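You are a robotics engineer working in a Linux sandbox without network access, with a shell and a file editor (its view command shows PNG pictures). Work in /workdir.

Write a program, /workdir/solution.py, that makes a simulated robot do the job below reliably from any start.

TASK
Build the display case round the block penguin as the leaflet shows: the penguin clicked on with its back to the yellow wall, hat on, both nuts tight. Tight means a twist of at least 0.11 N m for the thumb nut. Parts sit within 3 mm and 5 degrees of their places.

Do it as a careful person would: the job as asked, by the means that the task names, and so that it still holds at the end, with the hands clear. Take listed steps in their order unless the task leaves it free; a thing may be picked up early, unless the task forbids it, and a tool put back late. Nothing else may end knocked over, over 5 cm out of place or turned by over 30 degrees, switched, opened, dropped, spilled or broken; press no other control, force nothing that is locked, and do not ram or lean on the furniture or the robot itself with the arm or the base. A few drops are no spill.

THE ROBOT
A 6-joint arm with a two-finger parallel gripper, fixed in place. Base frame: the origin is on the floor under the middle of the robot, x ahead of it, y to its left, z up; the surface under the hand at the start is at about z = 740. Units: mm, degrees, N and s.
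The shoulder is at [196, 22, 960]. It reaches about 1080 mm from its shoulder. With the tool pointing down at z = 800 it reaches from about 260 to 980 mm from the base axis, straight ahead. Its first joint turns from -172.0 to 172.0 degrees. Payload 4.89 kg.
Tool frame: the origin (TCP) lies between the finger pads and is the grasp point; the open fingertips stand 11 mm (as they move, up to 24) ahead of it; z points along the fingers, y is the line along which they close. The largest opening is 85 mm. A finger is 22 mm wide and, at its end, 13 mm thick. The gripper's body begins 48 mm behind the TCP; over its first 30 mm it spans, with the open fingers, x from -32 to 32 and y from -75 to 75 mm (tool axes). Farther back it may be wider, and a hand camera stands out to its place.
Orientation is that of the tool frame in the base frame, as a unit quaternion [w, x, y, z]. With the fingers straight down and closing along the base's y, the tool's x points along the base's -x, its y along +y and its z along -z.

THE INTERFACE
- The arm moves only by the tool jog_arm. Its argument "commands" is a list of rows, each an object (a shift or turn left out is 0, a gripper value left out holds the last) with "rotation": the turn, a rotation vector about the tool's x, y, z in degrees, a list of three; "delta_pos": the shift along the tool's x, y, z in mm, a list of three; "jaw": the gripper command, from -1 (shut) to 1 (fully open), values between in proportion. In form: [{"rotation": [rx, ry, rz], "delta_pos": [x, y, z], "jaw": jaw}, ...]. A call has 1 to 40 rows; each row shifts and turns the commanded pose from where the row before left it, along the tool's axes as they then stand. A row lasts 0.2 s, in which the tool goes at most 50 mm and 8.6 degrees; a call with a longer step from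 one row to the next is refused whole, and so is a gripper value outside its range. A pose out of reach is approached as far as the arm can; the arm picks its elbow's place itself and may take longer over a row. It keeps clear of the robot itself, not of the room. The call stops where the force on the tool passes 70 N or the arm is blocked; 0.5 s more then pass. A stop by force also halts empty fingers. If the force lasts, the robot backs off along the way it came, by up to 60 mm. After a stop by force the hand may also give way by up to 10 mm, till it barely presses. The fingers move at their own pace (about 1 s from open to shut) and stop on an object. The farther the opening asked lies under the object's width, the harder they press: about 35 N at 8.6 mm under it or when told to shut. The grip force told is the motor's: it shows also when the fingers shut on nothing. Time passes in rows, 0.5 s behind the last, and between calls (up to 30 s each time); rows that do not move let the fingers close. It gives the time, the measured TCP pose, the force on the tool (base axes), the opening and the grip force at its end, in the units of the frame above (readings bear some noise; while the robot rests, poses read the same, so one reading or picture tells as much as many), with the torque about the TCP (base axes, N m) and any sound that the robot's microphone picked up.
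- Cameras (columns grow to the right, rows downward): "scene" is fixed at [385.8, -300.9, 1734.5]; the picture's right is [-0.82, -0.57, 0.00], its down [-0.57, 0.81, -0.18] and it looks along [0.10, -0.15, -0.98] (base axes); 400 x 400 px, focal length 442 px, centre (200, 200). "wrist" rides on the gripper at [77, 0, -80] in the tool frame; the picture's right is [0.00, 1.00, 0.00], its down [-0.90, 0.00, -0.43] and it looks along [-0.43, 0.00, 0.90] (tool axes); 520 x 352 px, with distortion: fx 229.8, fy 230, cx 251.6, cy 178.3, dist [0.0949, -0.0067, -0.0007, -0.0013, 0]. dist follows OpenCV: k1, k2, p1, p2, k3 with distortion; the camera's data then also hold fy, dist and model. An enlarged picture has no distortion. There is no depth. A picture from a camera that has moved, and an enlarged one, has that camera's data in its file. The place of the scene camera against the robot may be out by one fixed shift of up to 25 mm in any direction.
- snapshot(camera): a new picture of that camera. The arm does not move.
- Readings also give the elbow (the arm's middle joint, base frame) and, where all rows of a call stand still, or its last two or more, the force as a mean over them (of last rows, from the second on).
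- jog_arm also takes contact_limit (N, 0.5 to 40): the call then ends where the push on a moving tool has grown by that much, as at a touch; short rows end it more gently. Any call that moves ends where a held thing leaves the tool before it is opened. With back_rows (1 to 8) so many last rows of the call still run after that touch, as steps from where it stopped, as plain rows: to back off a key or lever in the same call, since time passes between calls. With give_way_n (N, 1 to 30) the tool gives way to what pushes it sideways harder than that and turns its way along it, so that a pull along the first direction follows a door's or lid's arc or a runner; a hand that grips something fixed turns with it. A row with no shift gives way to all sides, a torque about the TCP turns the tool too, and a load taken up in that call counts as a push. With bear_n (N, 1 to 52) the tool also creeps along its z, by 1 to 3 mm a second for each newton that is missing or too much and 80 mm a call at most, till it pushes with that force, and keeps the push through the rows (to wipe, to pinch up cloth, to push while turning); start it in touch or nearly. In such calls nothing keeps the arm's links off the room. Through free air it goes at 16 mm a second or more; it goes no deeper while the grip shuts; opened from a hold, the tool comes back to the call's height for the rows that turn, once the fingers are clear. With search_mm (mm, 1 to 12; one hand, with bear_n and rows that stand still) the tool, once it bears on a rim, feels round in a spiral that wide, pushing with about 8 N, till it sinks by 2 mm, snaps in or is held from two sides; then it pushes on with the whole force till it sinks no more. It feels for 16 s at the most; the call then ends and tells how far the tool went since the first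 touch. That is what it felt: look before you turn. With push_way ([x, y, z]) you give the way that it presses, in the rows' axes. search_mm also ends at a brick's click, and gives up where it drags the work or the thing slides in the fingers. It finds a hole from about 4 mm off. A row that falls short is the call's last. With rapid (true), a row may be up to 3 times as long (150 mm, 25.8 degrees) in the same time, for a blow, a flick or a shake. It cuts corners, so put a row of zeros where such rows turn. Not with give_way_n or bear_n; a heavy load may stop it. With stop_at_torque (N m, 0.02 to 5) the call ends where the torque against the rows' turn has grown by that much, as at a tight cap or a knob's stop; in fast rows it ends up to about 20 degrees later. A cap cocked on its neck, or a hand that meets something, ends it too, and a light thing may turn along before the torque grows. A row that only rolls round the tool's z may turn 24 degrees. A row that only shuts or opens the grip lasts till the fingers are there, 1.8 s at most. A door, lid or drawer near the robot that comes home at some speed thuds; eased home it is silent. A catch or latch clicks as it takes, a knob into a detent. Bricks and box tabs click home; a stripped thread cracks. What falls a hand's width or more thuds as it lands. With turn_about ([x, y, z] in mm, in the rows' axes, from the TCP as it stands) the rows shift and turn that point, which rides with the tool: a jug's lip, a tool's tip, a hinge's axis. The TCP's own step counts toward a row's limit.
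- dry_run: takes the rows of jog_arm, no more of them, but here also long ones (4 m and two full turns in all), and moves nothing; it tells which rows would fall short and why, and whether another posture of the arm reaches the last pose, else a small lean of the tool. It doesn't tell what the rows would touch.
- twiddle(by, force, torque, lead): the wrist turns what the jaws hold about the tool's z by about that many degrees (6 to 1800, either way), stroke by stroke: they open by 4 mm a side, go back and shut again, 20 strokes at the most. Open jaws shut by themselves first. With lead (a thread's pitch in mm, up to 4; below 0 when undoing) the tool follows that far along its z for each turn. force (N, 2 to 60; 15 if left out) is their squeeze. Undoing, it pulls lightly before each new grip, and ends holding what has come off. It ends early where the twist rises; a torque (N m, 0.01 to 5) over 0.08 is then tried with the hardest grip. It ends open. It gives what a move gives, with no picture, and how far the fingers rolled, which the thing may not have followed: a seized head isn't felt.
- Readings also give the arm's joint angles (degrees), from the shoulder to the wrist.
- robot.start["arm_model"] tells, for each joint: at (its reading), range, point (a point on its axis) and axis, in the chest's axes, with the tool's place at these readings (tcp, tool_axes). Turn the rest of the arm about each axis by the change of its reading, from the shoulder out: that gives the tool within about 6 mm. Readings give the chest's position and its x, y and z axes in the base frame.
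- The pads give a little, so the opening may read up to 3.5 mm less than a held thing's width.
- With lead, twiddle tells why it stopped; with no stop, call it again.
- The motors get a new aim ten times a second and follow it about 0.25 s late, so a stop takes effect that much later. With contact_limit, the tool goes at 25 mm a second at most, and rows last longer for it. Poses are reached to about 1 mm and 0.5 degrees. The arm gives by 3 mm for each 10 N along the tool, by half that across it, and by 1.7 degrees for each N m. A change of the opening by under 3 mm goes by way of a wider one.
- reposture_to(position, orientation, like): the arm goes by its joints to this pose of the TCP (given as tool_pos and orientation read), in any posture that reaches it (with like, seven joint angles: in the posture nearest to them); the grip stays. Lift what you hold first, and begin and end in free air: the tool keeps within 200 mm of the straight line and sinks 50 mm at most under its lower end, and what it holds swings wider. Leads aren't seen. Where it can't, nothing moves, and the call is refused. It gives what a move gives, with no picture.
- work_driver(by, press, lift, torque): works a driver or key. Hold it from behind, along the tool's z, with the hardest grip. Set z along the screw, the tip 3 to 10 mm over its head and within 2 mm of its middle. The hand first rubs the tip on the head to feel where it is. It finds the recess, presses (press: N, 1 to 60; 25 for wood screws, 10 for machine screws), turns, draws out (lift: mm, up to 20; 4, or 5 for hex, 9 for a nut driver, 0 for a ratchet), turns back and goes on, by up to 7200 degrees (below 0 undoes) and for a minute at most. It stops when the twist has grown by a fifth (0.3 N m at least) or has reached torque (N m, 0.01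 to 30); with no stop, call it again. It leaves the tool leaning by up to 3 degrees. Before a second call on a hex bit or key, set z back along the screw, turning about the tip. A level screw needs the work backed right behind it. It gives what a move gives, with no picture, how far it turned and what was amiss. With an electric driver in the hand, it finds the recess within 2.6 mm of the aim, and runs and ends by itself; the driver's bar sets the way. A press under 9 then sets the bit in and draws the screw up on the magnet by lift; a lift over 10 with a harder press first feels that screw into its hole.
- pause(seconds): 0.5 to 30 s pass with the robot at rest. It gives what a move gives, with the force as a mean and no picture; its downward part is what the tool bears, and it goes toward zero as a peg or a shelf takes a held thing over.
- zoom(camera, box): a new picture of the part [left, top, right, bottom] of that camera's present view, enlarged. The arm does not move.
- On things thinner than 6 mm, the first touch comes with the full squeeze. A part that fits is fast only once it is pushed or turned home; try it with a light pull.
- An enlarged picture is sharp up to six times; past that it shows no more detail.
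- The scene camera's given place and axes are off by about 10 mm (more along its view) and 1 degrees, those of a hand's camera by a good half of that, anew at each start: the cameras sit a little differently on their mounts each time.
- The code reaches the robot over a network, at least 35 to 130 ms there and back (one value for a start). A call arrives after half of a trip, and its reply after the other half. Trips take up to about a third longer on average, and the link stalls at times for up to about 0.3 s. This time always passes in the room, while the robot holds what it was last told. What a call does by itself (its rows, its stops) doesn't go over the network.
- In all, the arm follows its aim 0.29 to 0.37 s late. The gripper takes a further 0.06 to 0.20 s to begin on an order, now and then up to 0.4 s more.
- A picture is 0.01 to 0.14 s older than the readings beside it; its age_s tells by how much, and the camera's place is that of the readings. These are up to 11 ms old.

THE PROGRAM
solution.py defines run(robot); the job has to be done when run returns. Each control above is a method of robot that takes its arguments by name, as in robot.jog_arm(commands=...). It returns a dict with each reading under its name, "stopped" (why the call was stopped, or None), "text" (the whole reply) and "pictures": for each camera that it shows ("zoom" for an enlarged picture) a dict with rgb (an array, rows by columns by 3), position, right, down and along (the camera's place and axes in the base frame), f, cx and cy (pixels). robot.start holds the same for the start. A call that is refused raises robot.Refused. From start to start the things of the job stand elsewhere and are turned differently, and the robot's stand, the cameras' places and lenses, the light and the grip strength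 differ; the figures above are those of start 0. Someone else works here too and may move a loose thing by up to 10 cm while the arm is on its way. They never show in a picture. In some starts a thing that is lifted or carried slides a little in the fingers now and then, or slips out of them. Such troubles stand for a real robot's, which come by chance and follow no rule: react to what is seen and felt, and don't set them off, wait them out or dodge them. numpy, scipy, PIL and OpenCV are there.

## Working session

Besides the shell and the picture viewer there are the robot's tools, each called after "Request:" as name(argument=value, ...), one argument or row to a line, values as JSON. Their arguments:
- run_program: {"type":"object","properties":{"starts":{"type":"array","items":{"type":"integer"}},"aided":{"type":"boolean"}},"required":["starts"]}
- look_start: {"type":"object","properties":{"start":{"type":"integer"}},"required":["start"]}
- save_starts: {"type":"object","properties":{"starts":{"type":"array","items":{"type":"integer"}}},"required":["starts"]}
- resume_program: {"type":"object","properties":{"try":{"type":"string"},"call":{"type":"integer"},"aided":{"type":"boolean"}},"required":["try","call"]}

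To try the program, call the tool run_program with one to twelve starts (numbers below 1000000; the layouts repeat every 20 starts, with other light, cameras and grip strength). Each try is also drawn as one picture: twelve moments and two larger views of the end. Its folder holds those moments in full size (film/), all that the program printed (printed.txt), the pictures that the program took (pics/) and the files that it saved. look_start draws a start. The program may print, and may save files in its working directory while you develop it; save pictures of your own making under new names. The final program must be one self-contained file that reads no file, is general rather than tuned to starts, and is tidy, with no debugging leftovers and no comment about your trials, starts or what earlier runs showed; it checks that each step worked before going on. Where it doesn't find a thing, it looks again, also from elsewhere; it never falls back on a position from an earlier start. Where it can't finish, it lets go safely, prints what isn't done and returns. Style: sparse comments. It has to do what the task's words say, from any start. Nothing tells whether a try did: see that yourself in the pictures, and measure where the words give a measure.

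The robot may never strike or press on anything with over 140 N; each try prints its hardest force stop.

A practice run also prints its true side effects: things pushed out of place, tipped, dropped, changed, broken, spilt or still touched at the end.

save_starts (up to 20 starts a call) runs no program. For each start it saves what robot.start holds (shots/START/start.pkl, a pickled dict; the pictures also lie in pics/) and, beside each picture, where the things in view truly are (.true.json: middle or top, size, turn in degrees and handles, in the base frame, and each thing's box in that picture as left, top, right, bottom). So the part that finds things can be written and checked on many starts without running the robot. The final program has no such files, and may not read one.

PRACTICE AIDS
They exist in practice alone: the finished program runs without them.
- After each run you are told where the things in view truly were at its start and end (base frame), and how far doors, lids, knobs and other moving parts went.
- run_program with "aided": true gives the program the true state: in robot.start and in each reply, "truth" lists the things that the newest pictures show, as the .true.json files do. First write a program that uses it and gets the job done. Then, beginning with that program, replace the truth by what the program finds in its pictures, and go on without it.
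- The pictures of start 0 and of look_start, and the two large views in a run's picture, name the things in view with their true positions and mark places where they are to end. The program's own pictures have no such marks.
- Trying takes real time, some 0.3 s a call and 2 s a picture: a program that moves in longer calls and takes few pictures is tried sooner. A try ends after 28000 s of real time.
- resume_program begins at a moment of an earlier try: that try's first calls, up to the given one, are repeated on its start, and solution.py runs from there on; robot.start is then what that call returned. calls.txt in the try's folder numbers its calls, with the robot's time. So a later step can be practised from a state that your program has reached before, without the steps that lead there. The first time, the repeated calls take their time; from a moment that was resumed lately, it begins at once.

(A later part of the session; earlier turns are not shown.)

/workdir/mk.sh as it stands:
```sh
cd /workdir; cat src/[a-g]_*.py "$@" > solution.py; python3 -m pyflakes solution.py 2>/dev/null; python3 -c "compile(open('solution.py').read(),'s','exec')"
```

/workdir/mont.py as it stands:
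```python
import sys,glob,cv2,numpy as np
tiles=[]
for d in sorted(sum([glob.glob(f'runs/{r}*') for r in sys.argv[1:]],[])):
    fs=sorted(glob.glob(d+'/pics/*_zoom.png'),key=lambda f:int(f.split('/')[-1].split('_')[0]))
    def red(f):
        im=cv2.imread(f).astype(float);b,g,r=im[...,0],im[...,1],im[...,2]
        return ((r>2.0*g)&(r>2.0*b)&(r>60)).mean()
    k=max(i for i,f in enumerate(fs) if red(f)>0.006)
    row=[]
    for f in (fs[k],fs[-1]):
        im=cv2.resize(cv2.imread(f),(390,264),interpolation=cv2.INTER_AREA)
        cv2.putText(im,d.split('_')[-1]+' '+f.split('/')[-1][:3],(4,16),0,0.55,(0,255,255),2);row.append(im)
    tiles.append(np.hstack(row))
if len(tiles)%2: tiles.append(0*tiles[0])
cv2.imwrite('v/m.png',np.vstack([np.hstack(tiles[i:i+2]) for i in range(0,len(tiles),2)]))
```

Request:
run_program(
  starts=[146,2,4,9,11,3,16,7,0,5],
  aided=true,
)

```text
start 146: the program ran to its end; ended at 797 s after 370 calls; force stops 0; side effects: none; picture: runs/062_start146/film.png
truly, at the start (base frame, mm): case plinth middle [570.0, -435.0, 815.0], turned -143.0 degrees; corner post middle [354.0, -562.0, 798.0], turned -137.0 degrees; corner post middle [303.0, -609.0, 798.0], turned -137.0 degrees; acrylic pane middle [635.0, -291.0, 797.0], turned -137.0 degrees; acrylic pane middle [672.0, -331.0, 797.0], turned -137.0 degrees; acrylic pane middle [710.0, -372.0, 797.0], turned -137.0 degrees; case lid middle [493.0, -689.0, 761.0], turned 57.0 degrees; block penguin middle [269.0, -657.0, 782.0], turned -49.0 degrees; red bobble hat middle [428.0, -406.0, 758.0], turned 7.0 degrees; thumb nut middle [753.0, -409.0, 755.0], turned -50.0 degrees; thumb nut middle [598.0, -598.0, 755.0], turned -85.0 degrees
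truly, at the end (base frame, mm): case plinth middle [570.0, -435.0, 815.0], turned -143.0 degrees; corner post middle [580.0, -370.0, 818.0], turned 37.0 degrees; corner post middle [506.0, -426.0, 818.0], turned -53.0 degrees; acrylic pane middle [542.0, -399.0, 817.0], turned 37.0 degrees; acrylic pane middle [533.0, -462.0, 817.0], turned -53.0 degrees; acrylic pane middle [607.0, -407.0, 817.0], turned -53.0 degrees; case lid middle [493.0, -689.0, 761.0], turned 57.0 degrees; block penguin middle [568.0, -431.0, 811.0], turned -143.0 degrees; red bobble hat middle [570.0, -435.0, 851.0], turned -53.0 degrees; thumb nut middle [753.0, -409.0, 755.0], turned -50.0 degrees; thumb nut middle [598.0, -598.0, 755.0], turned -85.0 degrees; case work board middle [562.0, -506.0, 754.0], turned -137.0 degrees
left post: DROP
front pane: DROP
placed
cpu 146 wall 881 pics 100

start 2: the program ran to its end; ended at 879 s after 393 calls; force stops 0; side effects: none; picture: runs/062_start2/film.png
truly, at the start (base frame, mm): case plinth middle [500.0, -394.0, 815.0], turned -135.0 degrees; corner post middle [334.0, -497.0, 798.0], turned -135.0 degrees; corner post middle [285.0, -547.0, 798.0], turned -135.0 degrees; acrylic pane middle [603.0, -214.0, 797.0], turned -135.0 degrees; acrylic pane middle [642.0, -253.0, 797.0], turned -135.0 degrees; acrylic pane middle [681.0, -292.0, 797.0], turned -135.0 degrees; case lid middle [429.0, -683.0, 761.0], turned -173.0 degrees; block penguin middle [622.0, -554.0, 786.0], turned 116.0 degrees; red bobble hat middle [558.0, -477.0, 760.0], turned 30.0 degrees; thumb nut middle [498.0, -530.0, 755.0], turned 16.0 degrees; thumb nut middle [725.0, -233.0, 755.0], turned -129.0 degrees; case work board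 middle [539.0, -433.0, 754.0], turned -135.0 degrees
truly, at the end (base frame, mm): case plinth middle [500.0, -394.0, 815.0], turned -135.0 degrees; corner post middle [501.0, -329.0, 818.0], turned -45.0 degrees; corner post middle [435.0, -394.0, 818.0], turned -46.0 degrees; acrylic pane middle [468.0, -362.0, 817.0], turned -135.0 degrees; acrylic pane middle [467.0, -426.0, 817.0], turned -45.0 degrees; acrylic pane middle [533.0, -361.0, 817.0], turned 135.0 degrees; case lid middle [429.0, -683.0, 761.0], turned -173.0 degrees; block penguin middle [497.0, -391.0, 811.0], turned -135.0 degrees; red bobble hat middle [500.0, -394.0, 851.0], turned 45.0 degrees; thumb nut middle [498.0, -531.0, 755.0], turned 16.0 degrees; thumb nut middle [725.0, -233.0, 755.0], turned -129.0 degrees; case work board middle [539.0, -433.0, 754.0], turned -135.0 degrees
right post: DROP
right pane: DROP
placed
cpu 204 wall 1010 pics 103

start 4: the program ran to its end; ended at 844 s after 384 calls; force stops 0; side effects: none; picture: runs/062_start4/film.png
truly, at the start (base frame, mm): case plinth middle [477.0, -371.0, 815.0], turned -69.0 degrees; corner post middle [284.0, -515.0, 798.0], turned -135.0 degrees; corner post middle [235.0, -564.0, 798.0], turned -135.0 degrees; acrylic pane middle [555.0, -234.0, 797.0], turned -135.0 degrees; acrylic pane middle [594.0, -273.0, 797.0], turned -135.0 degrees; acrylic pane middle [633.0, -312.0, 797.0], turned -135.0 degrees; case lid middle [454.0, -619.0, 761.0], turned 32.0 degrees; block penguin middle [352.0, -490.0, 786.0], turned -67.0 degrees; red bobble hat middle [709.0, -317.0, 760.0], turned -135.0 degrees; thumb nut middle [594.0, -474.0, 755.0], turned -137.0 degrees; thumb nut middle [710.0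, -438.0, 755.0], turned -4.0 degrees; black two-by-four brick middle [839.0, 98.0, 746.0], turned -135.0 degrees; black two-by-four brick middle [883.0, 7.0, 746.0], turned -133.0 degrees; black two-by-four brick middle [876.0, 63.0, 746.0], turned 43.0 degrees
truly, at the end (base frame, mm): case plinth middle [477.0, -371.0, 815.0], turned -69.0 degrees; corner post middle [418.0, -345.0, 818.0], turned -69.0 degrees; corner post middle [451.0, -431.0, 818.0], turned -158.0 degrees; acrylic pane middle [435.0, -388.0, 817.0], turned -69.0 degrees; acrylic pane middle [494.0, -414.0, 817.0], turned 21.0 degrees; acrylic pane middle [461.0, -328.0, 817.0], turned 21.0 degrees; case lid middle [454.0, -619.0, 761.0], turned 32.0 degrees; block penguin middle [474.0, -373.0, 811.0], turned -69.0 degrees; red bobble hat middle [477.0, -371.0, 851.0], turned -69.0 degrees; thumb nut middle [594.0, -474.0, 755.0], turned -137.0 degrees; thumb nut middle [710.0, -438.0, 755.0], turned -4.0 degrees; case work board middle [490.0, -452.0, 754.0], turned -135.0 degrees; case leaflet middle [657.0, -687.0, 873.0], turned -138.0 degrees
right post: DROP
right pane: DROP
placed
cpu 149 wall 895 pics 105

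start 9: the program ran to its end; ended at 765 s after 359 calls; force stops 0; side effects: none; picture: runs/062_start9/film.png
truly, at the start (base frame, mm): case plinth middle [413.0, -454.0, 815.0], turned -48.0 degrees; corner post middle [310.0, -546.0, 798.0], turned -134.0 degrees; corner post middle [261.0, -596.0, 798.0], turned -134.0 degrees; acrylic pane middle [576.0, -261.0, 797.0], turned -134.0 degrees; acrylic pane middle [615.0, -299.0, 797.0], turned -134.0 degrees; acrylic pane middle [655.0, -338.0, 797.0], turned -134.0 degrees; case lid middle [460.0, -687.0, 761.0], turned -49.0 degrees; block penguin middle [413.0, -794.0, 786.0], turned -70.0 degrees; red bobble hat middle [695.0, -405.0, 760.0], turned -132.0 degrees; thumb nut middle [668.0, -212.0, 755.0], turned -90.0 degrees; thumb nut middle [512.0, -277.0, 755.0], turned -124.0 degrees; case work board middle [514.0, -480.0, 754.0], turned -134.0 degrees
truly, at the end (base frame, mm): case plinth middle [413.0, -454.0, 815.0], turned -48.0 degrees; corner post middle [348.0, -450.0, 818.0], turned -137.0 degrees; corner post middle [410.0, -518.0, 818.0], turned -49.0 degrees; acrylic pane middle [379.0, -484.0, 817.0], turned 132.0 degrees; acrylic pane middle [444.0, -487.0, 817.0], turned -138.0 degrees; acrylic pane middle [383.0, -419.0, 817.0], turned -138.0 degrees; case lid middle [460.0, -687.0, 761.0], turned -49.0 degrees; block penguin middle [410.0, -456.0, 811.0], turned -48.0 degrees; red bobble hat middle [413.0, -454.0, 851.0], turned 132.0 degrees; thumb nut middle [668.0, -212.0, 755.0], turned -90.0 degrees; thumb nut middle [512.0, -277.0, 755.0], turned -124.0 degrees; case work board middle [514.0, -480.0, 754.0], turned -134.0 degrees; folded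 yellow t-shirt middle [152.0, -795.0, 771.0], turned -134.0 degrees; folded yellow t-shirt middle [162.0, -799.0, 750.0], turned -136.0 degrees; case leaflet middle [715.0, -704.0, 873.0], turned -134.0 degrees
left post: DROP
front pane: DROP
placed
cpu 127 wall 841 pics 96

start 11: the program ran to its end; ended at 1123 s after 484 calls; force stops 0; side effects: none; picture: runs/062_start11/film.png
truly, at the start (base frame, mm): case plinth middle [642.0, -348.0, 815.0], turned 130.0 degrees; corner post middle [395.0, -384.0, 798.0], turned -136.0 degrees; corner post middle [345.0, -432.0, 798.0], turned -136.0 degrees; acrylic pane middle [671.0, -108.0, 797.0], turned -136.0 degrees; acrylic pane middle [709.0, -148.0, 797.0], turned -136.0 degrees; acrylic pane middle [747.0, -188.0, 797.0], turned -136.0 degrees; case lid middle [410.0, -513.0, 761.0], turned 5.0 degrees; block penguin middle [469.0, -329.0, 786.0], turned -38.0 degrees; red bobble hat middle [567.0, -482.0, 760.0], turned 122.0 degrees; thumb nut middle [516.0, -206.0, 755.0], turned 133.0 degrees; thumb nut middle [649.0, -85.0, 755.0], turned -125.0 degrees; case work board middle [602.0, -325.0, 754.0], turned -136.0 degrees; case leaflet middle [830.0, -553.0, 873.0], turned -125.0 degrees
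truly, at the end (base frame, mm): case plinth middle [641.0, -350.0, 815.0], turned 132.0 degrees; corner post middle [706.0, -353.0, 818.0], turned -47.0 degrees; corner post middle [644.0, -285.0, 818.0], turned 131.0 degrees; acrylic pane middle [675.0, -319.0, 817.0], turned 132.0 degrees; acrylic pane middle [610.0, -315.0, 817.0], turned 42.0 degrees; acrylic pane middle [672.0, -384.0, 817.0], turned -138.0 degrees; case lid middle [409.0, -513.0, 761.0], turned 5.0 degrees; block penguin middle [644.0, -347.0, 811.0], turned 132.0 degrees; red bobble hat middle [641.0, -350.0, 851.0], turned 132.0 degrees; thumb nut middle [516.0, -206.0, 755.0], turned 133.0 degrees; thumb nut middle [649.0, -85.0, 755.0], turned -125.0 degrees; case work board middle [602.0, -325.0, 754.0], turned -136.0 degrees; case leaflet middle [830.0, -553.0, 873.0], turned -125.0 degrees
hat: the hat is not seen where it was
right post: DROP
front pane: DROP
front pane: the front pane cannot be grasped
front pane: the front pane cannot be grasped
front pane: the fingers missed the front pane
front pane: the fingers missed the front pane
placed
cpu 213 wall 1085 pics 129

start 3: the program ran to its end; ended at 904 s after 424 calls; force stops 0; side effects: none; picture: runs/062_start3/film.png
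truly, at the start (base frame, mm): case plinth middle [637.0, -474.0, 815.0], turned 93.0 degrees; corner post middle [365.0, -496.0, 798.0], turned -135.0 degrees; corner post middle [315.0, -546.0, 798.0], turned -135.0 degrees; acrylic pane middle [636.0, -216.0, 797.0], turned -135.0 degrees; acrylic pane middle [675.0, -256.0, 797.0], turned -135.0 degrees; acrylic pane middle [714.0, -295.0, 797.0], turned -135.0 degrees; case lid middle [427.0, -658.0, 761.0], turned 147.0 degrees; block penguin middle [540.0, -577.0, 786.0], turned 126.0 degrees; red bobble hat middle [452.0, -448.0, 760.0], turned -132.0 degrees; thumb nut middle [500.0, -302.0, 755.0], turned -59.0 degrees; thumb nut middle [424.0, -396.0, 755.0], turned 48.0 degrees; case work board middle [570.0, -434.0, 754.0], turned -135.0 degrees
truly, at the end (base frame, mm): case plinth middle [637.0, -473.0, 815.0], turned 93.0 degrees; corner post middle [685.0, -517.0, 818.0], turned 2.0 degrees; corner post middle [681.0, -425.0, 818.0], turned -88.0 degrees; acrylic pane middle [683.0, -471.0, 817.0], turned -87.0 degrees; acrylic pane middle [635.0, -427.0, 817.0], turned 3.0 degrees; acrylic pane middle [639.0, -520.0, 817.0], turned 3.0 degrees; case lid middle [427.0, -658.0, 761.0], turned 147.0 degrees; block penguin middle [641.0, -473.0, 811.0], turned 93.0 degrees; red bobble hat middle [637.0, -473.0, 851.0], turned 92.0 degrees; thumb nut middle [500.0, -302.0, 755.0], turned -59.0 degrees; thumb nut middle [424.0, -396.0, 755.0], turned 48.0 degrees; case leaflet middle [781.0, -632.0, 873.0], turned -138.0 degrees; case work board middle [570.0, -434.0, 754.0], turned -135.0 degrees; crumpled yellow t-shirt middle [1107.0, -434.0, 767.0]
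left post: DROP
left post: stopped in row 2: the held thing left the tool; the commanded pose is now the measured one
front pane: DROP
placed
cpu 147 wall 926 pics 113

start 16: the program ran to its end; ended at 895 s after 406 calls; force stops 0; side effects: none; picture: runs/062_start16/film.png
truly, at the start (base frame, mm): case plinth middle [556.0, -363.0, 815.0], turned 128.0 degrees; corner post middle [306.0, -395.0, 798.0], turned -137.0 degrees; corner post middle [255.0, -442.0, 798.0], turned -137.0 degrees; acrylic pane middle [587.0, -124.0, 797.0], turned -137.0 degrees; acrylic pane middle [624.0, -164.0, 797.0], turned -137.0 degrees; acrylic pane middle [661.0, -205.0, 797.0], turned -137.0 degrees; case lid middle [367.0, -507.0, 761.0], turned 118.0 degrees; block penguin middle [340.0, -362.0, 786.0], turned -54.0 degrees; red bobble hat middle [355.0, -255.0, 757.0], turned -126.0 degrees; thumb nut middle [421.0, -290.0, 755.0], turned -62.0 degrees; thumb nut middle [480.0, -248.0, 755.0], turned -170.0 degrees; case work board middle [513.0, -339.0, 754.0], turned -137.0 degrees; case leaflet middle [631.0, -627.0, 873.0], turned -135.0 degrees; folded yellow t-shirt middle [152.0, -654.0, 771.0], turned -134.0 degrees; folded yellow t-shirt middle [162.0, -658.0, 750.0], turned -136.0 degrees
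truly, at the end (base frame, mm): case plinth middle [556.0, -363.0, 815.0], turned 128.0 degrees; corner post middle [620.0, -370.0, 818.0], turned 129.0 degrees; corner post middle [563.0, -298.0, 818.0], turned -52.0 degrees; acrylic pane middle [592.0, -334.0, 817.0], turned -52.0 degrees; acrylic pane middle [527.0, -327.0, 817.0], turned 39.0 degrees; acrylic pane middle [584.0, -399.0, 817.0], turned -142.0 degrees; case lid middle [367.0, -507.0, 761.0], turned 118.0 degrees; block penguin middle [559.0, -360.0, 811.0], turned 128.0 degrees; red bobble hat middle [556.0, -363.0, 851.0], turned -142.0 degrees; thumb nut middle [422.0, -290.0, 755.0], turned -62.0 degrees; thumb nut middle [480.0, -248.0, 755.0], turned -170.0 degrees; case work board middle [514.0, -339.0, 754.0], turned -137.0 degrees; case leaflet middle [631.0, -627.0, 873.0], turned -135.0 degrees
left post: DROP
right pane: DROP
placed
cpu 152 wall 925 pics 106

start 7: the program ran to its end; ended at 714 s after 350 calls; force stops 0; side effects: none; picture: runs/062_start7/film.png
truly, at the start (base frame, mm): case plinth middle [422.0, -308.0, 815.0], turned -124.0 degrees; corner post middle [240.0, -399.0, 798.0], turned -137.0 degrees; corner post middle [189.0, -446.0, 798.0], turned -137.0 degrees; acrylic pane middle [519.0, -126.0, 797.0], turned -137.0 degrees; acrylic pane middle [556.0, -166.0, 797.0], turned -137.0 degrees; acrylic pane middle [594.0, -207.0, 797.0], turned -137.0 degrees; case lid middle [365.0, -513.0, 761.0], turned -138.0 degrees; block penguin middle [224.0, -535.0, 786.0], turned 30.0 degrees; red bobble hat middle [604.0, -103.0, 760.0], turned 159.0 degrees; thumb nut middle [684.0, -250.0, 755.0], turned -84.0 degrees; thumb nut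 middle [548.0, -362.0, 755.0], turned 18.0 degrees; case work board middle [447.0, -342.0, 754.0], turned -137.0 degrees; folded yellow t-shirt middle [81.0, -654.0, 771.0], turned -134.0 degrees; folded yellow t-shirt middle [91.0, -658.0, 750.0], turned -136.0 degrees
truly, at the end (base frame, mm): case plinth middle [422.0, -308.0, 815.0], turned -124.0 degrees; corner post middle [409.0, -244.0, 818.0], turned -33.0 degrees; corner post middle [358.0, -321.0, 818.0], turned 56.0 degrees; acrylic pane middle [384.0, -282.0, 817.0], turned 56.0 degrees; acrylic pane middle [397.0, -346.0, 817.0], turned -33.0 degrees; acrylic pane middle [447.0, -270.0, 817.0], turned -34.0 degrees; case lid middle [412.0, -489.0, 761.0], turned -136.0 degrees; block penguin middle [419.0, -305.0, 811.0], turned -124.0 degrees; red bobble hat middle [422.0, -308.0, 851.0], turned -123.0 degrees; thumb nut middle [684.0, -250.0, 755.0], turned -84.0 degrees; thumb nut middle [548.0, -363.0, 755.0], turned 18.0 degrees; case work board middle [447.0, -342.0, 754.0], turned -137.0 degrees; case leaflet middle [643.0, -587.0, 873.0], turned -129.0 degrees
right post: DROP
front pane: DROP
placed
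cpu 133 wall 804 pics 97

start 0: the program ran to its end; ended at 806 s after 381 calls; force stops 0; side effects: none; picture: runs/062_start0/film.png
truly, at the start (base frame, mm): case plinth middle [463.0, -407.0, 815.0], turned 133.0 degrees; corner post middle [296.0, -499.0, 798.0], turned -135.0 degrees; corner post middle [246.0, -548.0, 798.0], turned -135.0 degrees; acrylic pane middle [567.0, -218.0, 797.0], turned -135.0 degrees; acrylic pane middle [606.0, -257.0, 797.0], turned -135.0 degrees; acrylic pane middle [644.0, -296.0, 797.0], turned -135.0 degrees; case lid middle [361.0, -682.0, 761.0], turned -147.0 degrees; block penguin middle [386.0, -505.0, 786.0], turned -123.0 degrees; red bobble hat middle [589.0, -480.0, 760.0], turned 12.0 degrees; thumb nut middle [370.0, -326.0, 747.0], turned 141.0 degrees; thumb nut middle [337.0, -440.0, 755.0], turned -36.0 degrees; case work board middle [501.0, -436.0, 754.0], turned -135.0 degrees
truly, at the end (base frame, mm): case plinth middle [464.0, -407.0, 815.0], turned 133.0 degrees; corner post middle [529.0, -410.0, 818.0], turned -143.0 degrees; corner post middle [466.0, -341.0, 818.0], turned -42.0 degrees; acrylic pane middle [498.0, -374.0, 817.0], turned 133.0 degrees; acrylic pane middle [433.0, -374.0, 817.0], turned -137.0 degrees; acrylic pane middle [495.0, -441.0, 817.0], turned 42.0 degrees; case lid middle [361.0, -682.0, 761.0], turned -147.0 degrees; block penguin middle [467.0, -404.0, 811.0], turned 132.0 degrees; red bobble hat middle [464.0, -407.0, 851.0], turned 133.0 degrees; thumb nut middle [370.0, -326.0, 747.0], turned 141.0 degrees; thumb nut middle [337.0, -440.0, 755.0], turned -36.0 degrees; case work board middle [502.0, -436.0, 754.0], turned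 -135.0 degrees; case leaflet middle [748.0, -634.0, 873.0], turned -136.0 degrees
left post: DROP
front pane: DROP
placed
cpu 143 wall 867 pics 102

start 5: the program ran to its end; ended at 1062 s after 483 calls; force stops 0; side effects: none; picture: runs/062_start5/film.png
truly, at the start (base frame, mm): case plinth middle [410.0, -269.0, 815.0], turned 107.0 degrees; corner post middle [276.0, -348.0, 798.0], turned -136.0 degrees; corner post middle [225.0, -396.0, 798.0], turned -136.0 degrees; acrylic pane middle [552.0, -73.0, 797.0], turned -136.0 degrees; acrylic pane middle [590.0, -113.0, 797.0], turned -136.0 degrees; acrylic pane middle [628.0, -153.0, 797.0], turned -136.0 degrees; case lid middle [372.0, -528.0, 761.0], turned 83.0 degrees; block penguin middle [488.0, -434.0, 786.0], turned 69.0 degrees; red bobble hat middle [592.0, -289.0, 760.0], turned -42.0 degrees; thumb nut middle [678.0, -252.0, 755.0], turned 56.0 degrees; thumb nut middle [466.0, -136.0, 755.0], turned 157.0 degrees; case work board middle [482.0, -289.0, 754.0], turned -136.0 degrees
truly, at the end (base frame, mm): case plinth middle [410.0, -268.0, 815.0], turned 107.0 degrees; corner post middle [468.0, -299.0, 818.0], turned -72.0 degrees; corner post middle [440.0, -211.0, 818.0], turned 107.0 degrees; acrylic pane middle [396.0, -225.0, 817.0], turned 17.0 degrees; acrylic pane middle [454.0, -254.0, 817.0], turned 107.0 degrees; acrylic pane middle [423.0, -312.0, 817.0], turned 17.0 degrees; case lid middle [372.0, -528.0, 761.0], turned 83.0 degrees; block penguin middle [414.0, -267.0, 811.0], turned 107.0 degrees; red bobble hat middle [410.0, -268.0, 851.0], turned -73.0 degrees; thumb nut middle [678.0, -252.0, 755.0], turned 56.0 degrees; thumb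 nut middle [466.0, -136.0, 755.0], turned 157.0 degrees; case work board middle [482.0, -290.0, 754.0], turned -136.0 degrees; case leaflet middle [694.0, -486.0, 873.0], turned -134.0 degrees
right post: DROP
right pane: DROP
right pane: the right pane cannot be grasped
front pane: the front pane cannot be grasped
front pane: the front pane cannot be grasped
front pane: the fingers missed the front pane
placed
cpu 171 wall 1061 pics 128
```

```bash
cd /workdir && sh mk.sh && diff final_056.py solution.py; cp solution.py final_063.py; rm -rf src_063; cp -r src src_063; awk 'length>120' solution.py | wc -l; grep -c "open(\|pickle\|truth" solution.py
```

```text
920a921,928
>     def detour(self, start, end):
>         """The poses by which a held part is carried in from the table's edge, lest it fall to the floor."""
>         if self.held is None:
>             return []
>         (x, y, _), to = (apply(inv(self.board) @ T @ self.hold, self.held.model.centre) for T in (start, end))
>         via = shift(*self.board[:3, :2] @ [np.clip(to[0] - x, y / 2, -y / 2), -y]) @ start
>         return [via] if y < -40 and abs(to[0] - x) > -y and self.possible(via, OPEN) else []
> 
925c933
<         if not (arm.move(up, step=20, settle=0) and arm.move(over, settle=3, opening=opening)
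---
>         if not (arm.move(up, step=20, settle=0) and arm.move(*self.detour(up, over), over, settle=3, opening=opening)
0
0
```

Request:
run_program(
  starts=[149,150,151,152,153,154,155,156,157,158,159,166],
)

```text
start 149: the program ran to its end; ended at 1116 s after 374 calls; force stops 0; side effects: none; picture: runs/063_start149/film.png
truly, at the start (base frame, mm): case plinth middle [413.0, -454.0, 815.0], turned -48.0 degrees; corner post middle [309.0, -546.0, 798.0], turned -134.0 degrees; corner post middle [261.0, -596.0, 798.0], turned -134.0 degrees; acrylic pane middle [576.0, -261.0, 797.0], turned -134.0 degrees; acrylic pane middle [615.0, -299.0, 797.0], turned -134.0 degrees; acrylic pane middle [655.0, -338.0, 797.0], turned -134.0 degrees; case lid middle [460.0, -687.0, 761.0], turned -49.0 degrees; block penguin middle [413.0, -794.0, 786.0], turned -70.0 degrees; red bobble hat middle [695.0, -405.0, 760.0], turned -132.0 degrees; thumb nut middle [668.0, -212.0, 755.0], turned -90.0 degrees; thumb nut middle [512.0, -277.0, 755.0], turned -124.0 degrees; case work board middle [514.0, -480.0, 754.0], turned -134.0 degrees
truly, at the end (base frame, mm): case plinth middle [412.0, -454.0, 815.0], turned -48.0 degrees; corner post middle [347.0, -450.0, 818.0], turned -48.0 degrees; acrylic pane middle [381.0, -420.0, 817.0], turned -139.0 degrees; case lid middle [412.0, -454.0, 881.0], turned -138.0 degrees; thumb nut middle [409.0, -519.0, 880.0], turned 155.0 degrees; thumb nut middle [347.0, -450.0, 880.0], turned 133.0 degrees; case work board middle [514.0, -480.0, 754.0], turned -134.0 degrees; case leaflet middle [715.0, -704.0, 873.0], turned -134.0 degrees
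The case is built.

start 150: the program ran to its end; ended at 1292 s after 456 calls; force stops 0; side effects: none; picture: runs/063_start150/film.png
truly, at the start (base frame, mm): case plinth middle [481.0, -509.0, 815.0], turned -135.0 degrees; corner post middle [315.0, -612.0, 798.0], turned -135.0 degrees; corner post middle [265.0, -661.0, 798.0], turned -135.0 degrees; acrylic pane middle [584.0, -330.0, 797.0], turned -135.0 degrees; acrylic pane middle [623.0, -369.0, 797.0], turned -135.0 degrees; acrylic pane middle [662.0, -408.0, 797.0], turned -135.0 degrees; case lid middle [383.0, -728.0, 761.0], turned -175.0 degrees; block penguin middle [535.0, -638.0, 786.0], turned -121.0 degrees; red bobble hat middle [742.0, -483.0, 760.0], turned -57.0 degrees; thumb nut middle [354.0, -531.0, 755.0], turned 19.0 degrees; thumb nut middle [629.0, -491.0, 755.0], turned -95.0 degrees; folded yellow t-shirt middle [152.0, -866.0, 771.0], turned -134.0 degrees; folded yellow t-shirt middle [162.0, -870.0, 750.0], turned -136.0 degrees
truly, at the end (base frame, mm): case plinth middle [481.0, -509.0, 815.0], turned -135.0 degrees; corner post middle [481.0, -444.0, 818.0], turned -45.0 degrees; case lid middle [481.0, -510.0, 881.0], turned -135.0 degrees; thumb nut middle [481.0, -444.0, 880.0], turned 137.0 degrees; thumb nut middle [416.0, -509.0, 880.0], turned -51.0 degrees; case work board middle [520.0, -548.0, 754.0], turned -135.0 degrees; case leaflet middle [802.0, -714.0, 873.0], turned -135.0 degrees
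The case is built.

start 151: the program ran to its end; ended at 1165 s after 402 calls; force stops 0; side effects: none; picture: runs/063_start151/film.png
truly, at the start (base frame, mm): case plinth middle [642.0, -348.0, 815.0], turned 130.0 degrees; corner post middle [395.0, -384.0, 798.0], turned -136.0 degrees; corner post middle [345.0, -432.0, 798.0], turned -136.0 degrees; acrylic pane middle [671.0, -108.0, 797.0], turned -136.0 degrees; acrylic pane middle [709.0, -148.0, 797.0], turned -136.0 degrees; acrylic pane middle [747.0, -188.0, 797.0], turned -136.0 degrees; case lid middle [410.0, -513.0, 761.0], turned 5.0 degrees; block penguin middle [469.0, -329.0, 786.0], turned -38.0 degrees; red bobble hat middle [567.0, -482.0, 760.0], turned 122.0 degrees; thumb nut middle [516.0, -206.0, 755.0], turned 133.0 degrees; thumb nut middle [649.0, -85.0, 755.0], turned -125.0 degrees
truly, at the end (base frame, mm): case plinth middle [642.0, -348.0, 815.0], turned 131.0 degrees; corner post middle [647.0, -283.0, 818.0], turned -50.0 degrees; case lid middle [642.0, -347.0, 881.0], turned -49.0 degrees; thumb nut middle [707.0, -353.0, 880.0], turned 19.0 degrees; thumb nut middle [647.0, -283.0, 880.0], turned 13.0 degrees; case work board middle [602.0, -325.0, 754.0], turned -136.0 degrees; case leaflet middle [830.0, -553.0, 873.0], turned -125.0 degrees
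The case is built.

start 152: the program ran to its end; ended at 1137 s after 379 calls; force stops 0; side effects: none; picture: runs/063_start152/film.png
truly, at the start (base frame, mm): case plinth middle [557.0, -423.0, 815.0], turned 43.0 degrees; corner post middle [391.0, -546.0, 798.0], turned -135.0 degrees; corner post middle [342.0, -595.0, 798.0], turned -135.0 degrees; acrylic pane middle [659.0, -262.0, 797.0], turned -135.0 degrees; acrylic pane middle [698.0, -300.0, 797.0], turned -135.0 degrees; acrylic pane middle [737.0, -339.0, 797.0], turned -135.0 degrees; case lid middle [643.0, -568.0, 761.0], turned 64.0 degrees; block penguin middle [294.0, -536.0, 782.0], turned -143.0 degrees; red bobble hat middle [722.0, -203.0, 760.0], turned 8.0 degrees; thumb nut middle [711.0, -423.0, 755.0], turned -78.0 degrees; thumb nut middle [778.0, -243.0, 755.0], turned -164.0 degrees
truly, at the end (base frame, mm): case plinth middle [557.0, -423.0, 815.0], turned 43.0 degrees; corner post middle [622.0, -424.0, 818.0], turned -46.0 degrees; acrylic pane middle [590.0, -391.0, 817.0], turned -47.0 degrees; case lid middle [557.0, -423.0, 881.0], turned 43.0 degrees; thumb nut middle [622.0, -424.0, 880.0], turned 118.0 degrees; thumb nut middle [556.0, -488.0, 880.0], turned 153.0 degrees; case work board middle [596.0, -480.0, 754.0], turned -135.0 degrees; case leaflet middle [770.0, -743.0, 873.0], turned -142.0 degrees
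The case is built.

start 153: the program ran to its end; ended at 1100 s after 385 calls; force stops 0; side effects: none; picture: runs/063_start153/film.png
truly, at the start (base frame, mm): case plinth middle [584.0, -408.0, 815.0], turned -136.0 degrees; corner post middle [416.0, -507.0, 798.0], turned -136.0 degrees; corner post middle [365.0, -555.0, 798.0], turned -136.0 degrees; acrylic pane middle [692.0, -231.0, 797.0], turned -136.0 degrees; acrylic pane middle [730.0, -271.0, 797.0], turned -136.0 degrees; acrylic pane middle [768.0, -311.0, 797.0], turned -136.0 degrees; case lid middle [547.0, -641.0, 761.0], turned -151.0 degrees; block penguin middle [683.0, -566.0, 786.0], turned -86.0 degrees; red bobble hat middle [759.0, -181.0, 760.0], turned -43.0 degrees; thumb nut middle [712.0, -455.0, 755.0], turned -151.0 degrees; thumb nut middle [619.0, -238.0, 755.0], turned -88.0 degrees; folded yellow t-shirt middle [258.0, -760.0, 771.0], turned -134.0 degrees; folded yellow t-shirt middle [268.0, -764.0, 750.0], turned -136.0 degrees
truly, at the end (base frame, mm): case plinth middle [584.0, -408.0, 815.0], turned -137.0 degrees; corner post middle [586.0, -343.0, 818.0], turned -46.0 degrees; corner post middle [519.0, -406.0, 818.0], turned -46.0 degrees; acrylic pane middle [552.0, -375.0, 817.0], turned 43.0 degrees; case lid middle [585.0, -408.0, 881.0], turned 44.0 degrees; thumb nut middle [519.0, -406.0, 880.0], turned -149.0 degrees; thumb nut middle [586.0, -343.0, 880.0], turned -146.0 degrees; case work board middle [622.0, -448.0, 754.0], turned -136.0 degrees; case leaflet middle [889.0, -609.0, 873.0], turned -138.0 degrees
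The case is built.

start 154: the program ran to its end; ended at 1203 s after 421 calls; force stops 0; side effects: none; picture: runs/063_start154/film.png
truly, at the start (base frame, mm): case plinth middle [474.0, -525.0, 815.0], turned 149.0 degrees; corner post middle [244.0, -470.0, 798.0], turned -135.0 degrees; corner post middle [194.0, -520.0, 798.0], turned -135.0 degrees; acrylic pane middle [514.0, -188.0, 797.0], turned -135.0 degrees; acrylic pane middle [553.0, -227.0, 797.0], turned -135.0 degrees; acrylic pane middle [591.0, -266.0, 797.0], turned -135.0 degrees; case lid middle [310.0, -657.0, 761.0], turned 155.0 degrees; block penguin middle [352.0, -308.0, 786.0], turned 144.0 degrees; red bobble hat middle [537.0, -354.0, 760.0], turned 131.0 degrees; thumb nut middle [294.0, -365.0, 755.0], turned 38.0 degrees; thumb nut middle [671.0, -378.0, 755.0], turned 62.0 degrees; case work board middle [449.0, -407.0, 754.0], turned -135.0 degrees; case leaflet middle [702.0, -605.0, 873.0], turned -129.0 degrees; folded yellow t-shirt middle [81.0, -724.0, 771.0], turned -134.0 degrees; folded yellow t-shirt middle [91.0, -729.0, 750.0], turned -136.0 degrees
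truly, at the end (base frame, mm): case plinth middle [474.0, -524.0, 815.0], turned 149.0 degrees; corner post middle [538.0, -509.0, 818.0], turned -33.0 degrees; corner post middle [458.0, -461.0, 818.0], turned -29.0 degrees; acrylic pane middle [497.0, -485.0, 817.0], turned -31.0 degrees; acrylic pane middle [435.0, -501.0, 817.0], turned 59.0 degrees; case lid middle [474.0, -524.0, 881.0], turned 59.0 degrees; block penguin middle [476.0, -521.0, 811.0], turned 149.0 degrees; thumb nut middle [537.0, -509.0, 880.0], turned 168.0 degrees; thumb nut middle [459.0, -461.0, 880.0], turned -29.0 degrees; case work board middle [449.0, -407.0, 754.0], turned -135.0 degrees; case leaflet middle [702.0, -605.0, 873.0], turned -129.0 degrees
The case is built.

start 155: the program ran to its end; ended at 1150 s after 419 calls; force stops 0; side effects: none; picture: runs/063_start155/film.png
truly, at the start (base frame, mm): case plinth middle [420.0, -262.0, 815.0], turned -136.0 degrees; corner post middle [253.0, -362.0, 798.0], turned -136.0 degrees; corner post middle [203.0, -411.0, 798.0], turned -136.0 degrees; acrylic pane middle [525.0, -84.0, 797.0], turned -136.0 degrees; acrylic pane middle [564.0, -123.0, 797.0], turned -136.0 degrees; acrylic pane middle [602.0, -162.0, 797.0], turned -136.0 degrees; case lid middle [336.0, -531.0, 761.0], turned 49.0 degrees; block penguin middle [277.0, -313.0, 786.0], turned 141.0 degrees; red bobble hat middle [661.0, -332.0, 758.0], turned -54.0 degrees; thumb nut middle [626.0, -276.0, 755.0], turned -24.0 degrees; thumb nut middle [500.0, -157.0, 755.0], turned -45.0 degrees; case work board middle [458.0, -301.0, 754.0], turned -136.0 degrees; case leaflet middle [693.0, -539.0, 873.0], turned -126.0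 degrees; folded yellow t-shirt middle [117.0, -618.0, 771.0], turned -134.0 degrees; crumpled yellow t-shirt middle [319.0, -796.0, 773.0]
truly, at the end (base frame, mm): case plinth middle [420.0, -261.0, 815.0], turned -136.0 degrees; corner post middle [421.0, -196.0, 818.0], turned -47.0 degrees; corner post middle [355.0, -261.0, 818.0], turned -46.0 degrees; acrylic pane middle [388.0, -229.0, 817.0], turned -136.0 degrees; acrylic pane middle [453.0, -230.0, 817.0], turned -46.0 degrees; case lid middle [421.0, -261.0, 881.0], turned -136.0 degrees; thumb nut middle [355.0, -261.0, 880.0], turned -162.0 degrees; thumb nut middle [421.0, -196.0, 880.0], turned 1.0 degrees; case work board middle [458.0, -301.0, 754.0], turned -136.0 degrees
The case is built.

start 156: the program ran to its end; ended at 1183 s after 400 calls; force stops 0; side effects: none; picture: runs/063_start156/film.png
truly, at the start (base frame, mm): case plinth middle [556.0, -363.0, 815.0], turned 128.0 degrees; corner post middle [306.0, -395.0, 798.0], turned -137.0 degrees; corner post middle [254.0, -442.0, 798.0], turned -137.0 degrees; acrylic pane middle [587.0, -124.0, 797.0], turned -137.0 degrees; acrylic pane middle [624.0, -164.0, 797.0], turned -137.0 degrees; acrylic pane middle [661.0, -205.0, 797.0], turned -137.0 degrees; case lid middle [367.0, -507.0, 761.0], turned 118.0 degrees; block penguin middle [340.0, -362.0, 786.0], turned -54.0 degrees; red bobble hat middle [355.0, -256.0, 757.0], turned -126.0 degrees; thumb nut middle [421.0, -290.0, 755.0], turned -62.0 degrees; thumb nut middle [480.0, -248.0, 755.0], turned -170.0 degrees; case work board middle [513.0, -339.0, 754.0], turned -137.0 degrees
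truly, at the end (base frame, mm): case plinth middle [556.0, -362.0, 815.0], turned 128.0 degrees; corner post middle [620.0, -370.0, 818.0], turned -52.0 degrees; corner post middle [563.0, -298.0, 818.0], turned -51.0 degrees; acrylic pane middle [592.0, -334.0, 817.0], turned -52.0 degrees; acrylic pane middle [528.0, -326.0, 817.0], turned -142.0 degrees; acrylic pane middle [584.0, -398.0, 817.0], turned 38.0 degrees; case lid middle [556.0, -362.0, 881.0], turned 38.0 degrees; block penguin middle [559.0, -360.0, 811.0], turned 128.0 degrees; thumb nut middle [620.0, -370.0, 880.0], turned -168.0 degrees; thumb nut middle [563.0, -298.0, 880.0], turned 115.0 degrees; case work board middle [513.0, -339.0, 754.0], turned -137.0 degrees; case leaflet middle [631.0, -628.0, 873.0], turned -135.0 degrees
penguin: the penguin is not seen where it was
The case is built.

start 157: the program ran to its end; ended at 1246 s after 437 calls; force stops 0; side effects: none; picture: runs/063_start157/film.png
truly, at the start (base frame, mm): case plinth middle [531.0, -340.0, 815.0], turned -113.0 degrees; corner post middle [325.0, -408.0, 798.0], turned -133.0 degrees; corner post middle [277.0, -459.0, 798.0], turned -133.0 degrees; acrylic pane middle [585.0, -117.0, 797.0], turned -133.0 degrees; acrylic pane middle [625.0, -154.0, 797.0], turned -133.0 degrees; acrylic pane middle [665.0, -192.0, 797.0], turned -133.0 degrees; case lid middle [473.0, -518.0, 761.0], turned 156.0 degrees; block penguin middle [607.0, -433.0, 786.0], turned 46.0 degrees; red bobble hat middle [489.0, -141.0, 758.0], turned 23.0 degrees; thumb nut middle [376.0, -366.0, 755.0], turned -44.0 degrees; thumb nut middle [605.0, -45.0, 755.0], turned -129.0 degrees
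truly, at the end (base frame, mm): case plinth middle [531.0, -340.0, 815.0], turned -113.0 degrees; case lid middle [531.0, -340.0, 881.0], turned 67.0 degrees; thumb nut middle [507.0, -279.0, 880.0], turned -157.0 degrees; thumb nut middle [470.0, -364.0, 880.0], turned 45.0 degrees; case work board middle [528.0, -337.0, 754.0], turned -133.0 degrees; case leaflet middle [734.0, -560.0, 873.0], turned -137.0 degrees
penguin: stopped in row 8: the held thing left the tool; the commanded pose is now the measured one
The case is built.

start 158: the program ran to its end; ended at 1332 s after 523 calls; force stops 0; side effects: none; picture: runs/063_start158/film.png
truly, at the start (base frame, mm): case plinth middle [350.0, -421.0, 815.0], turned 39.0 degrees; corner post middle [223.0, -470.0, 798.0], turned -137.0 degrees; corner post middle [171.0, -518.0, 798.0], turned -137.0 degrees; acrylic pane middle [503.0, -199.0, 797.0], turned -137.0 degrees; acrylic pane middle [540.0, -240.0, 797.0], turned -137.0 degrees; acrylic pane middle [578.0, -280.0, 797.0], turned -137.0 degrees; case lid middle [323.0, -623.0, 761.0], turned -133.0 degrees; block penguin middle [606.0, -393.0, 786.0], turned -6.0 degrees; red bobble hat middle [386.0, -525.0, 760.0], turned 16.0 degrees; thumb nut middle [485.0, -360.0, 755.0], turned 137.0 degrees; thumb nut middle [530.0, -468.0, 755.0], turned -176.0 degrees; case work board middle [430.0, -415.0, 754.0], turned -137.0 degrees; case leaflet middle [705.0, -606.0, 873.0], turned -123.0 degrees
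truly, at the end (base frame, mm): case plinth middle [349.0, -421.0, 815.0], turned 39.0 degrees; corner post middle [414.0, -428.0, 818.0], turned -52.0 degrees; acrylic pane middle [378.0, -457.0, 817.0], turned -141.0 degrees; acrylic pane middle [385.0, -393.0, 817.0], turned -51.0 degrees; case lid middle [349.0, -422.0, 881.0], turned 129.0 degrees; block penguin middle [352.0, -424.0, 811.0], turned 39.0 degrees; thumb nut middle [414.0, -428.0, 880.0], turned -109.0 degrees; thumb nut middle [342.0, -486.0, 880.0], turned 85.0 degrees; case work board middle [430.0, -415.0, 754.0], turned -137.0 degrees; case leaflet middle [705.0, -606.0, 873.0], turned -123.0 degrees
right nut: the right nut is not seen where it was
The case is built.

start 159: the program ran to its end; ended at 1291 s after 478 calls; force stops 0; side effects: none; picture: runs/063_start159/film.png
truly, at the start (base frame, mm): case plinth middle [397.0, -443.0, 815.0], turned 47.0 degrees; corner post middle [193.0, -504.0, 798.0], turned -136.0 degrees; corner post middle [143.0, -552.0, 798.0], turned -136.0 degrees; acrylic pane middle [469.0, -228.0, 797.0], turned -136.0 degrees; acrylic pane middle [507.0, -267.0, 797.0], turned -136.0 degrees; acrylic pane middle [545.0, -307.0, 797.0], turned -136.0 degrees; case lid middle [366.0, -624.0, 761.0], turned -123.0 degrees; block penguin middle [191.0, -603.0, 786.0], turned 115.0 degrees; red bobble hat middle [569.0, -453.0, 760.0], turned -82.0 degrees; thumb nut middle [244.0, -572.0, 755.0], turned -41.0 degrees; thumb nut middle [231.0, -521.0, 755.0], turned -65.0 degrees
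truly, at the end (base frame, mm): case plinth middle [397.0, -443.0, 815.0], turned 48.0 degrees; case lid middle [398.0, -443.0, 881.0], turned 138.0 degrees; thumb nut middle [462.0, -440.0, 880.0], turned -142.0 degrees; thumb nut middle [400.0, -508.0, 880.0], turned 128.0 degrees; case work board middle [400.0, -445.0, 754.0], turned -136.0 degrees; case leaflet middle [679.0, -594.0, 873.0], turned -133.0 degrees
hat: stopped in row 8: the held thing left the tool; the commanded pose is now the measured one
The case is built.

start 166: the program ran to its end; ended at 1299 s after 478 calls; force stops 0; side effects: none; picture: runs/063_start166/film.png
truly, at the start (base frame, mm): case plinth middle [570.0, -435.0, 815.0], turned -143.0 degrees; corner post middle [354.0, -562.0, 798.0], turned -137.0 degrees; corner post middle [303.0, -609.0, 798.0], turned -137.0 degrees; acrylic pane middle [635.0, -291.0, 797.0], turned -137.0 degrees; acrylic pane middle [672.0, -331.0, 797.0], turned -137.0 degrees; acrylic pane middle [710.0, -372.0, 797.0], turned -137.0 degrees; case lid middle [493.0, -689.0, 761.0], turned 57.0 degrees; block penguin middle [269.0, -657.0, 782.0], turned -49.0 degrees; red bobble hat middle [428.0, -406.0, 758.0], turned 7.0 degrees; thumb nut middle [753.0, -409.0, 755.0], turned -50.0 degrees; thumb nut middle [598.0, -598.0, 755.0], turned -85.0 degrees; case work board middle [562.0, -506.0, 754.0], turned -137.0 degrees
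truly, at the end (base frame, mm): case plinth middle [571.0, -434.0, 815.0], turned -143.0 degrees; corner post middle [580.0, -370.0, 818.0], turned -52.0 degrees; corner post middle [506.0, -425.0, 818.0], turned 36.0 degrees; acrylic pane middle [543.0, -398.0, 817.0], turned -143.0 degrees; case lid middle [571.0, -434.0, 881.0], turned -143.0 degrees; thumb nut middle [580.0, -370.0, 880.0], turned -145.0 degrees; thumb nut middle [506.0, -425.0, 880.0], turned -157.0 degrees; case work board middle [562.0, -507.0, 754.0], turned -137.0 degrees; case leaflet middle [743.0, -758.0, 873.0], turned -134.0 degrees
right post: stopped in row 17: the held thing left the tool; the commanded pose is now the measured one
right nut: stopped in row 1: the held thing left the tool; the commanded pose is now the measured one
The case is built.
```

```bash
cd /workdir && export OMP_NUM_THREADS=1 && cmp solution.py final_063.py && cmp solution.py runs/063_start166/solution.py && echo same && python3 mont.py 063
```

```text
same
```

View /workdir/v/m.png

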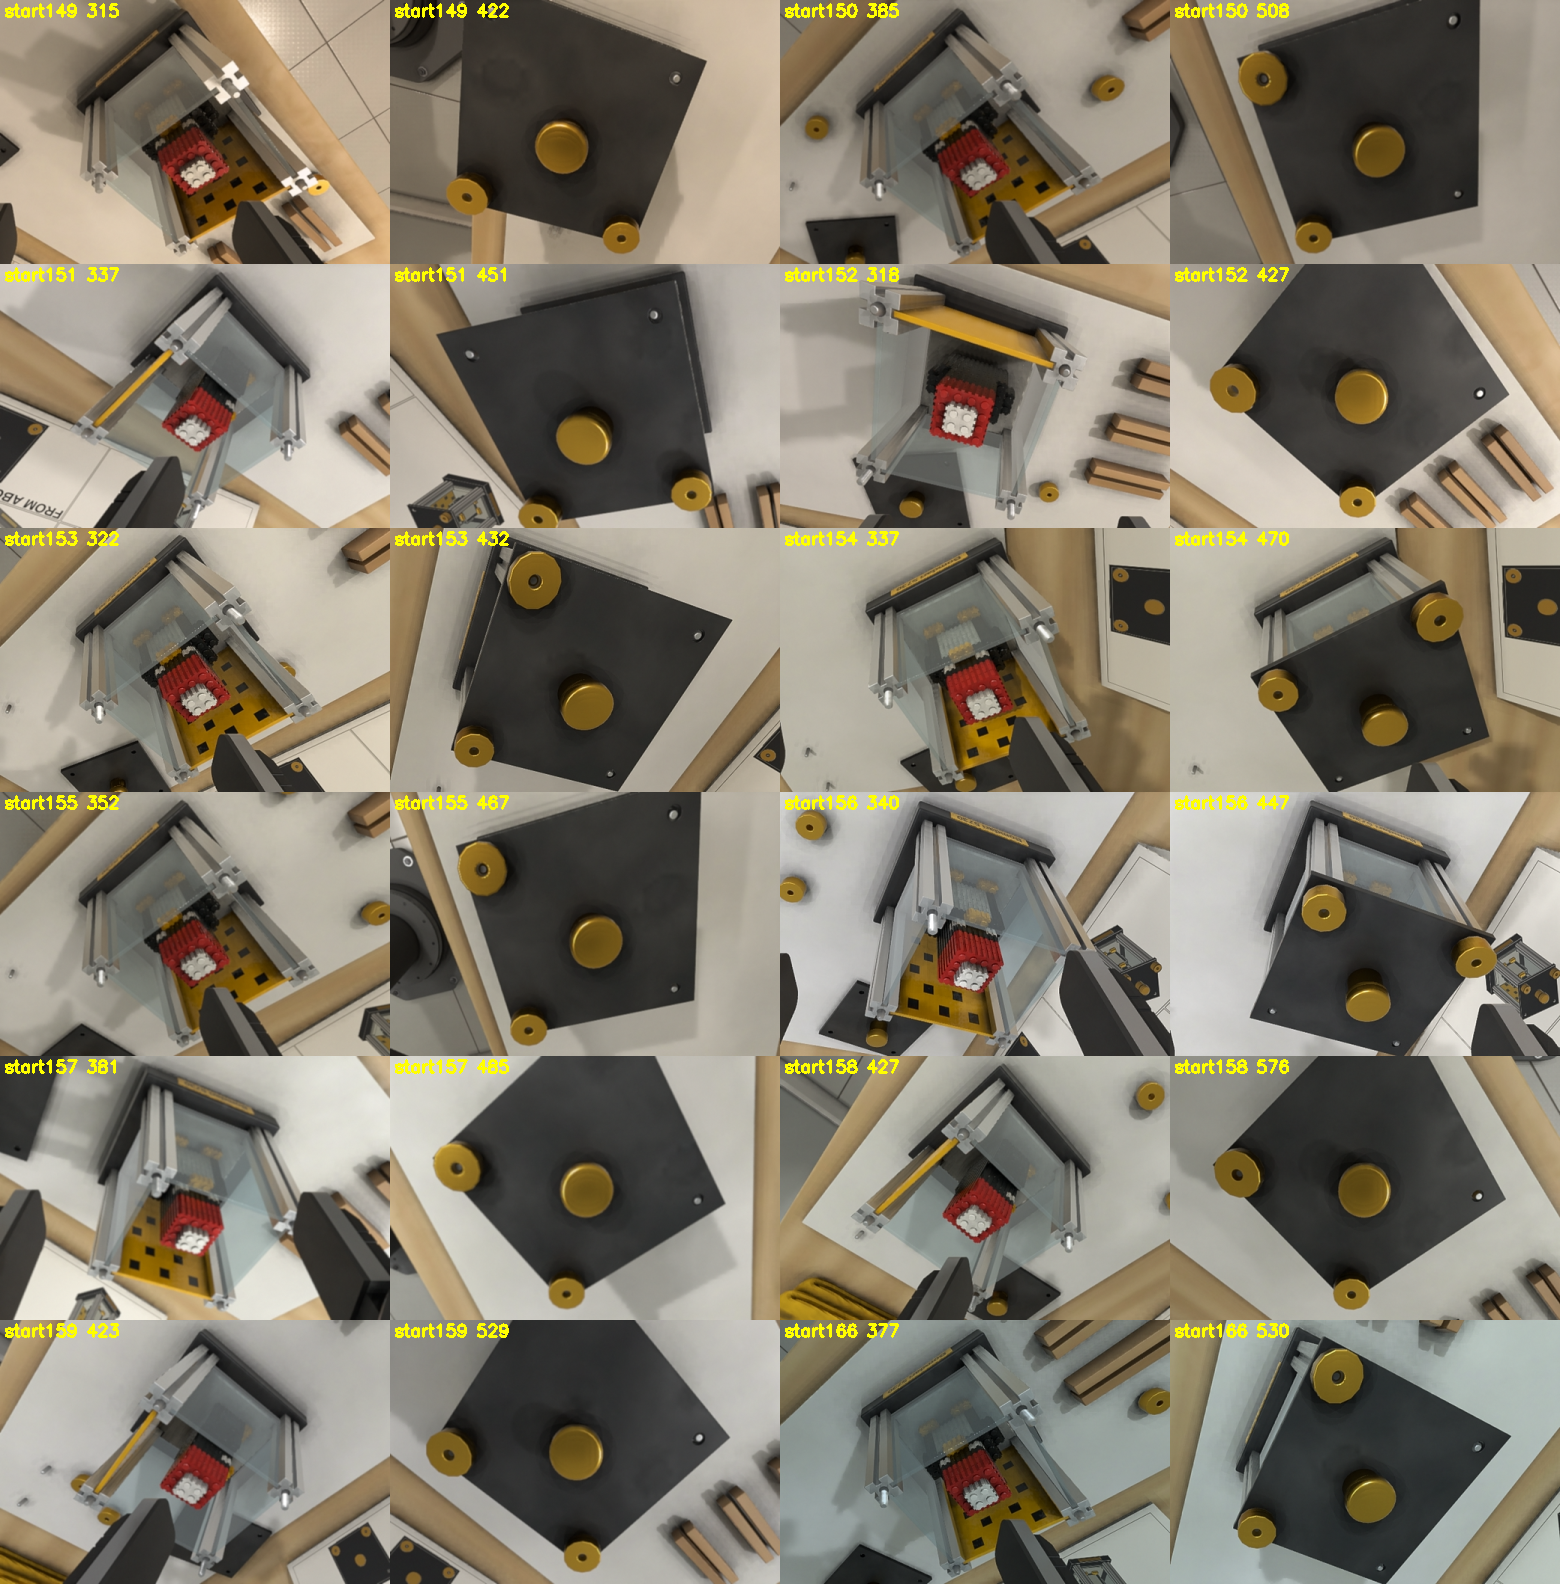

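```bash
cd /workdir && export OMP_NUM_THREADS=1 && python3 - <<'E'
import glob,cv2,numpy as np
tiles=[]
for d in sorted(glob.glob('runs/057*'))+['runs/056_start130']:
    if d.endswith('146'): continue
    fs=sorted(glob.glob(d+'/pics/*_zoom.png'),key=lambda f:int(f.split('/')[-1].split('_')[0]))
    def red(f):
        im=cv2.imread(f).astype(float);b,g,r=im[...,0],im[...,1],im[...,2]
        return ((r>2.0*g)&(r>2.0*b)&(r>60)).mean()
    k=max(i for i,f in enumerate(fs) if red(f)>0.011)
    row=[]
    for f in (fs[k],fs[-1]):
        im=cv2.resize(cv2.imread(f),(300,203),interpolation=cv2.INTER_AREA)
        cv2.putText(im,d.split('_')[-1],(4,16),0,0.5,(0,255,255),2);row.append(im)
    tiles.append(np.hstack(row))
cv2.imwrite('v/m2.png',np.vstack([np.hstack(tiles[i:i+2]) for i in range(0,12,2)]))
E
cmp solution.py final_063.py && echo same
```

```text
same
```

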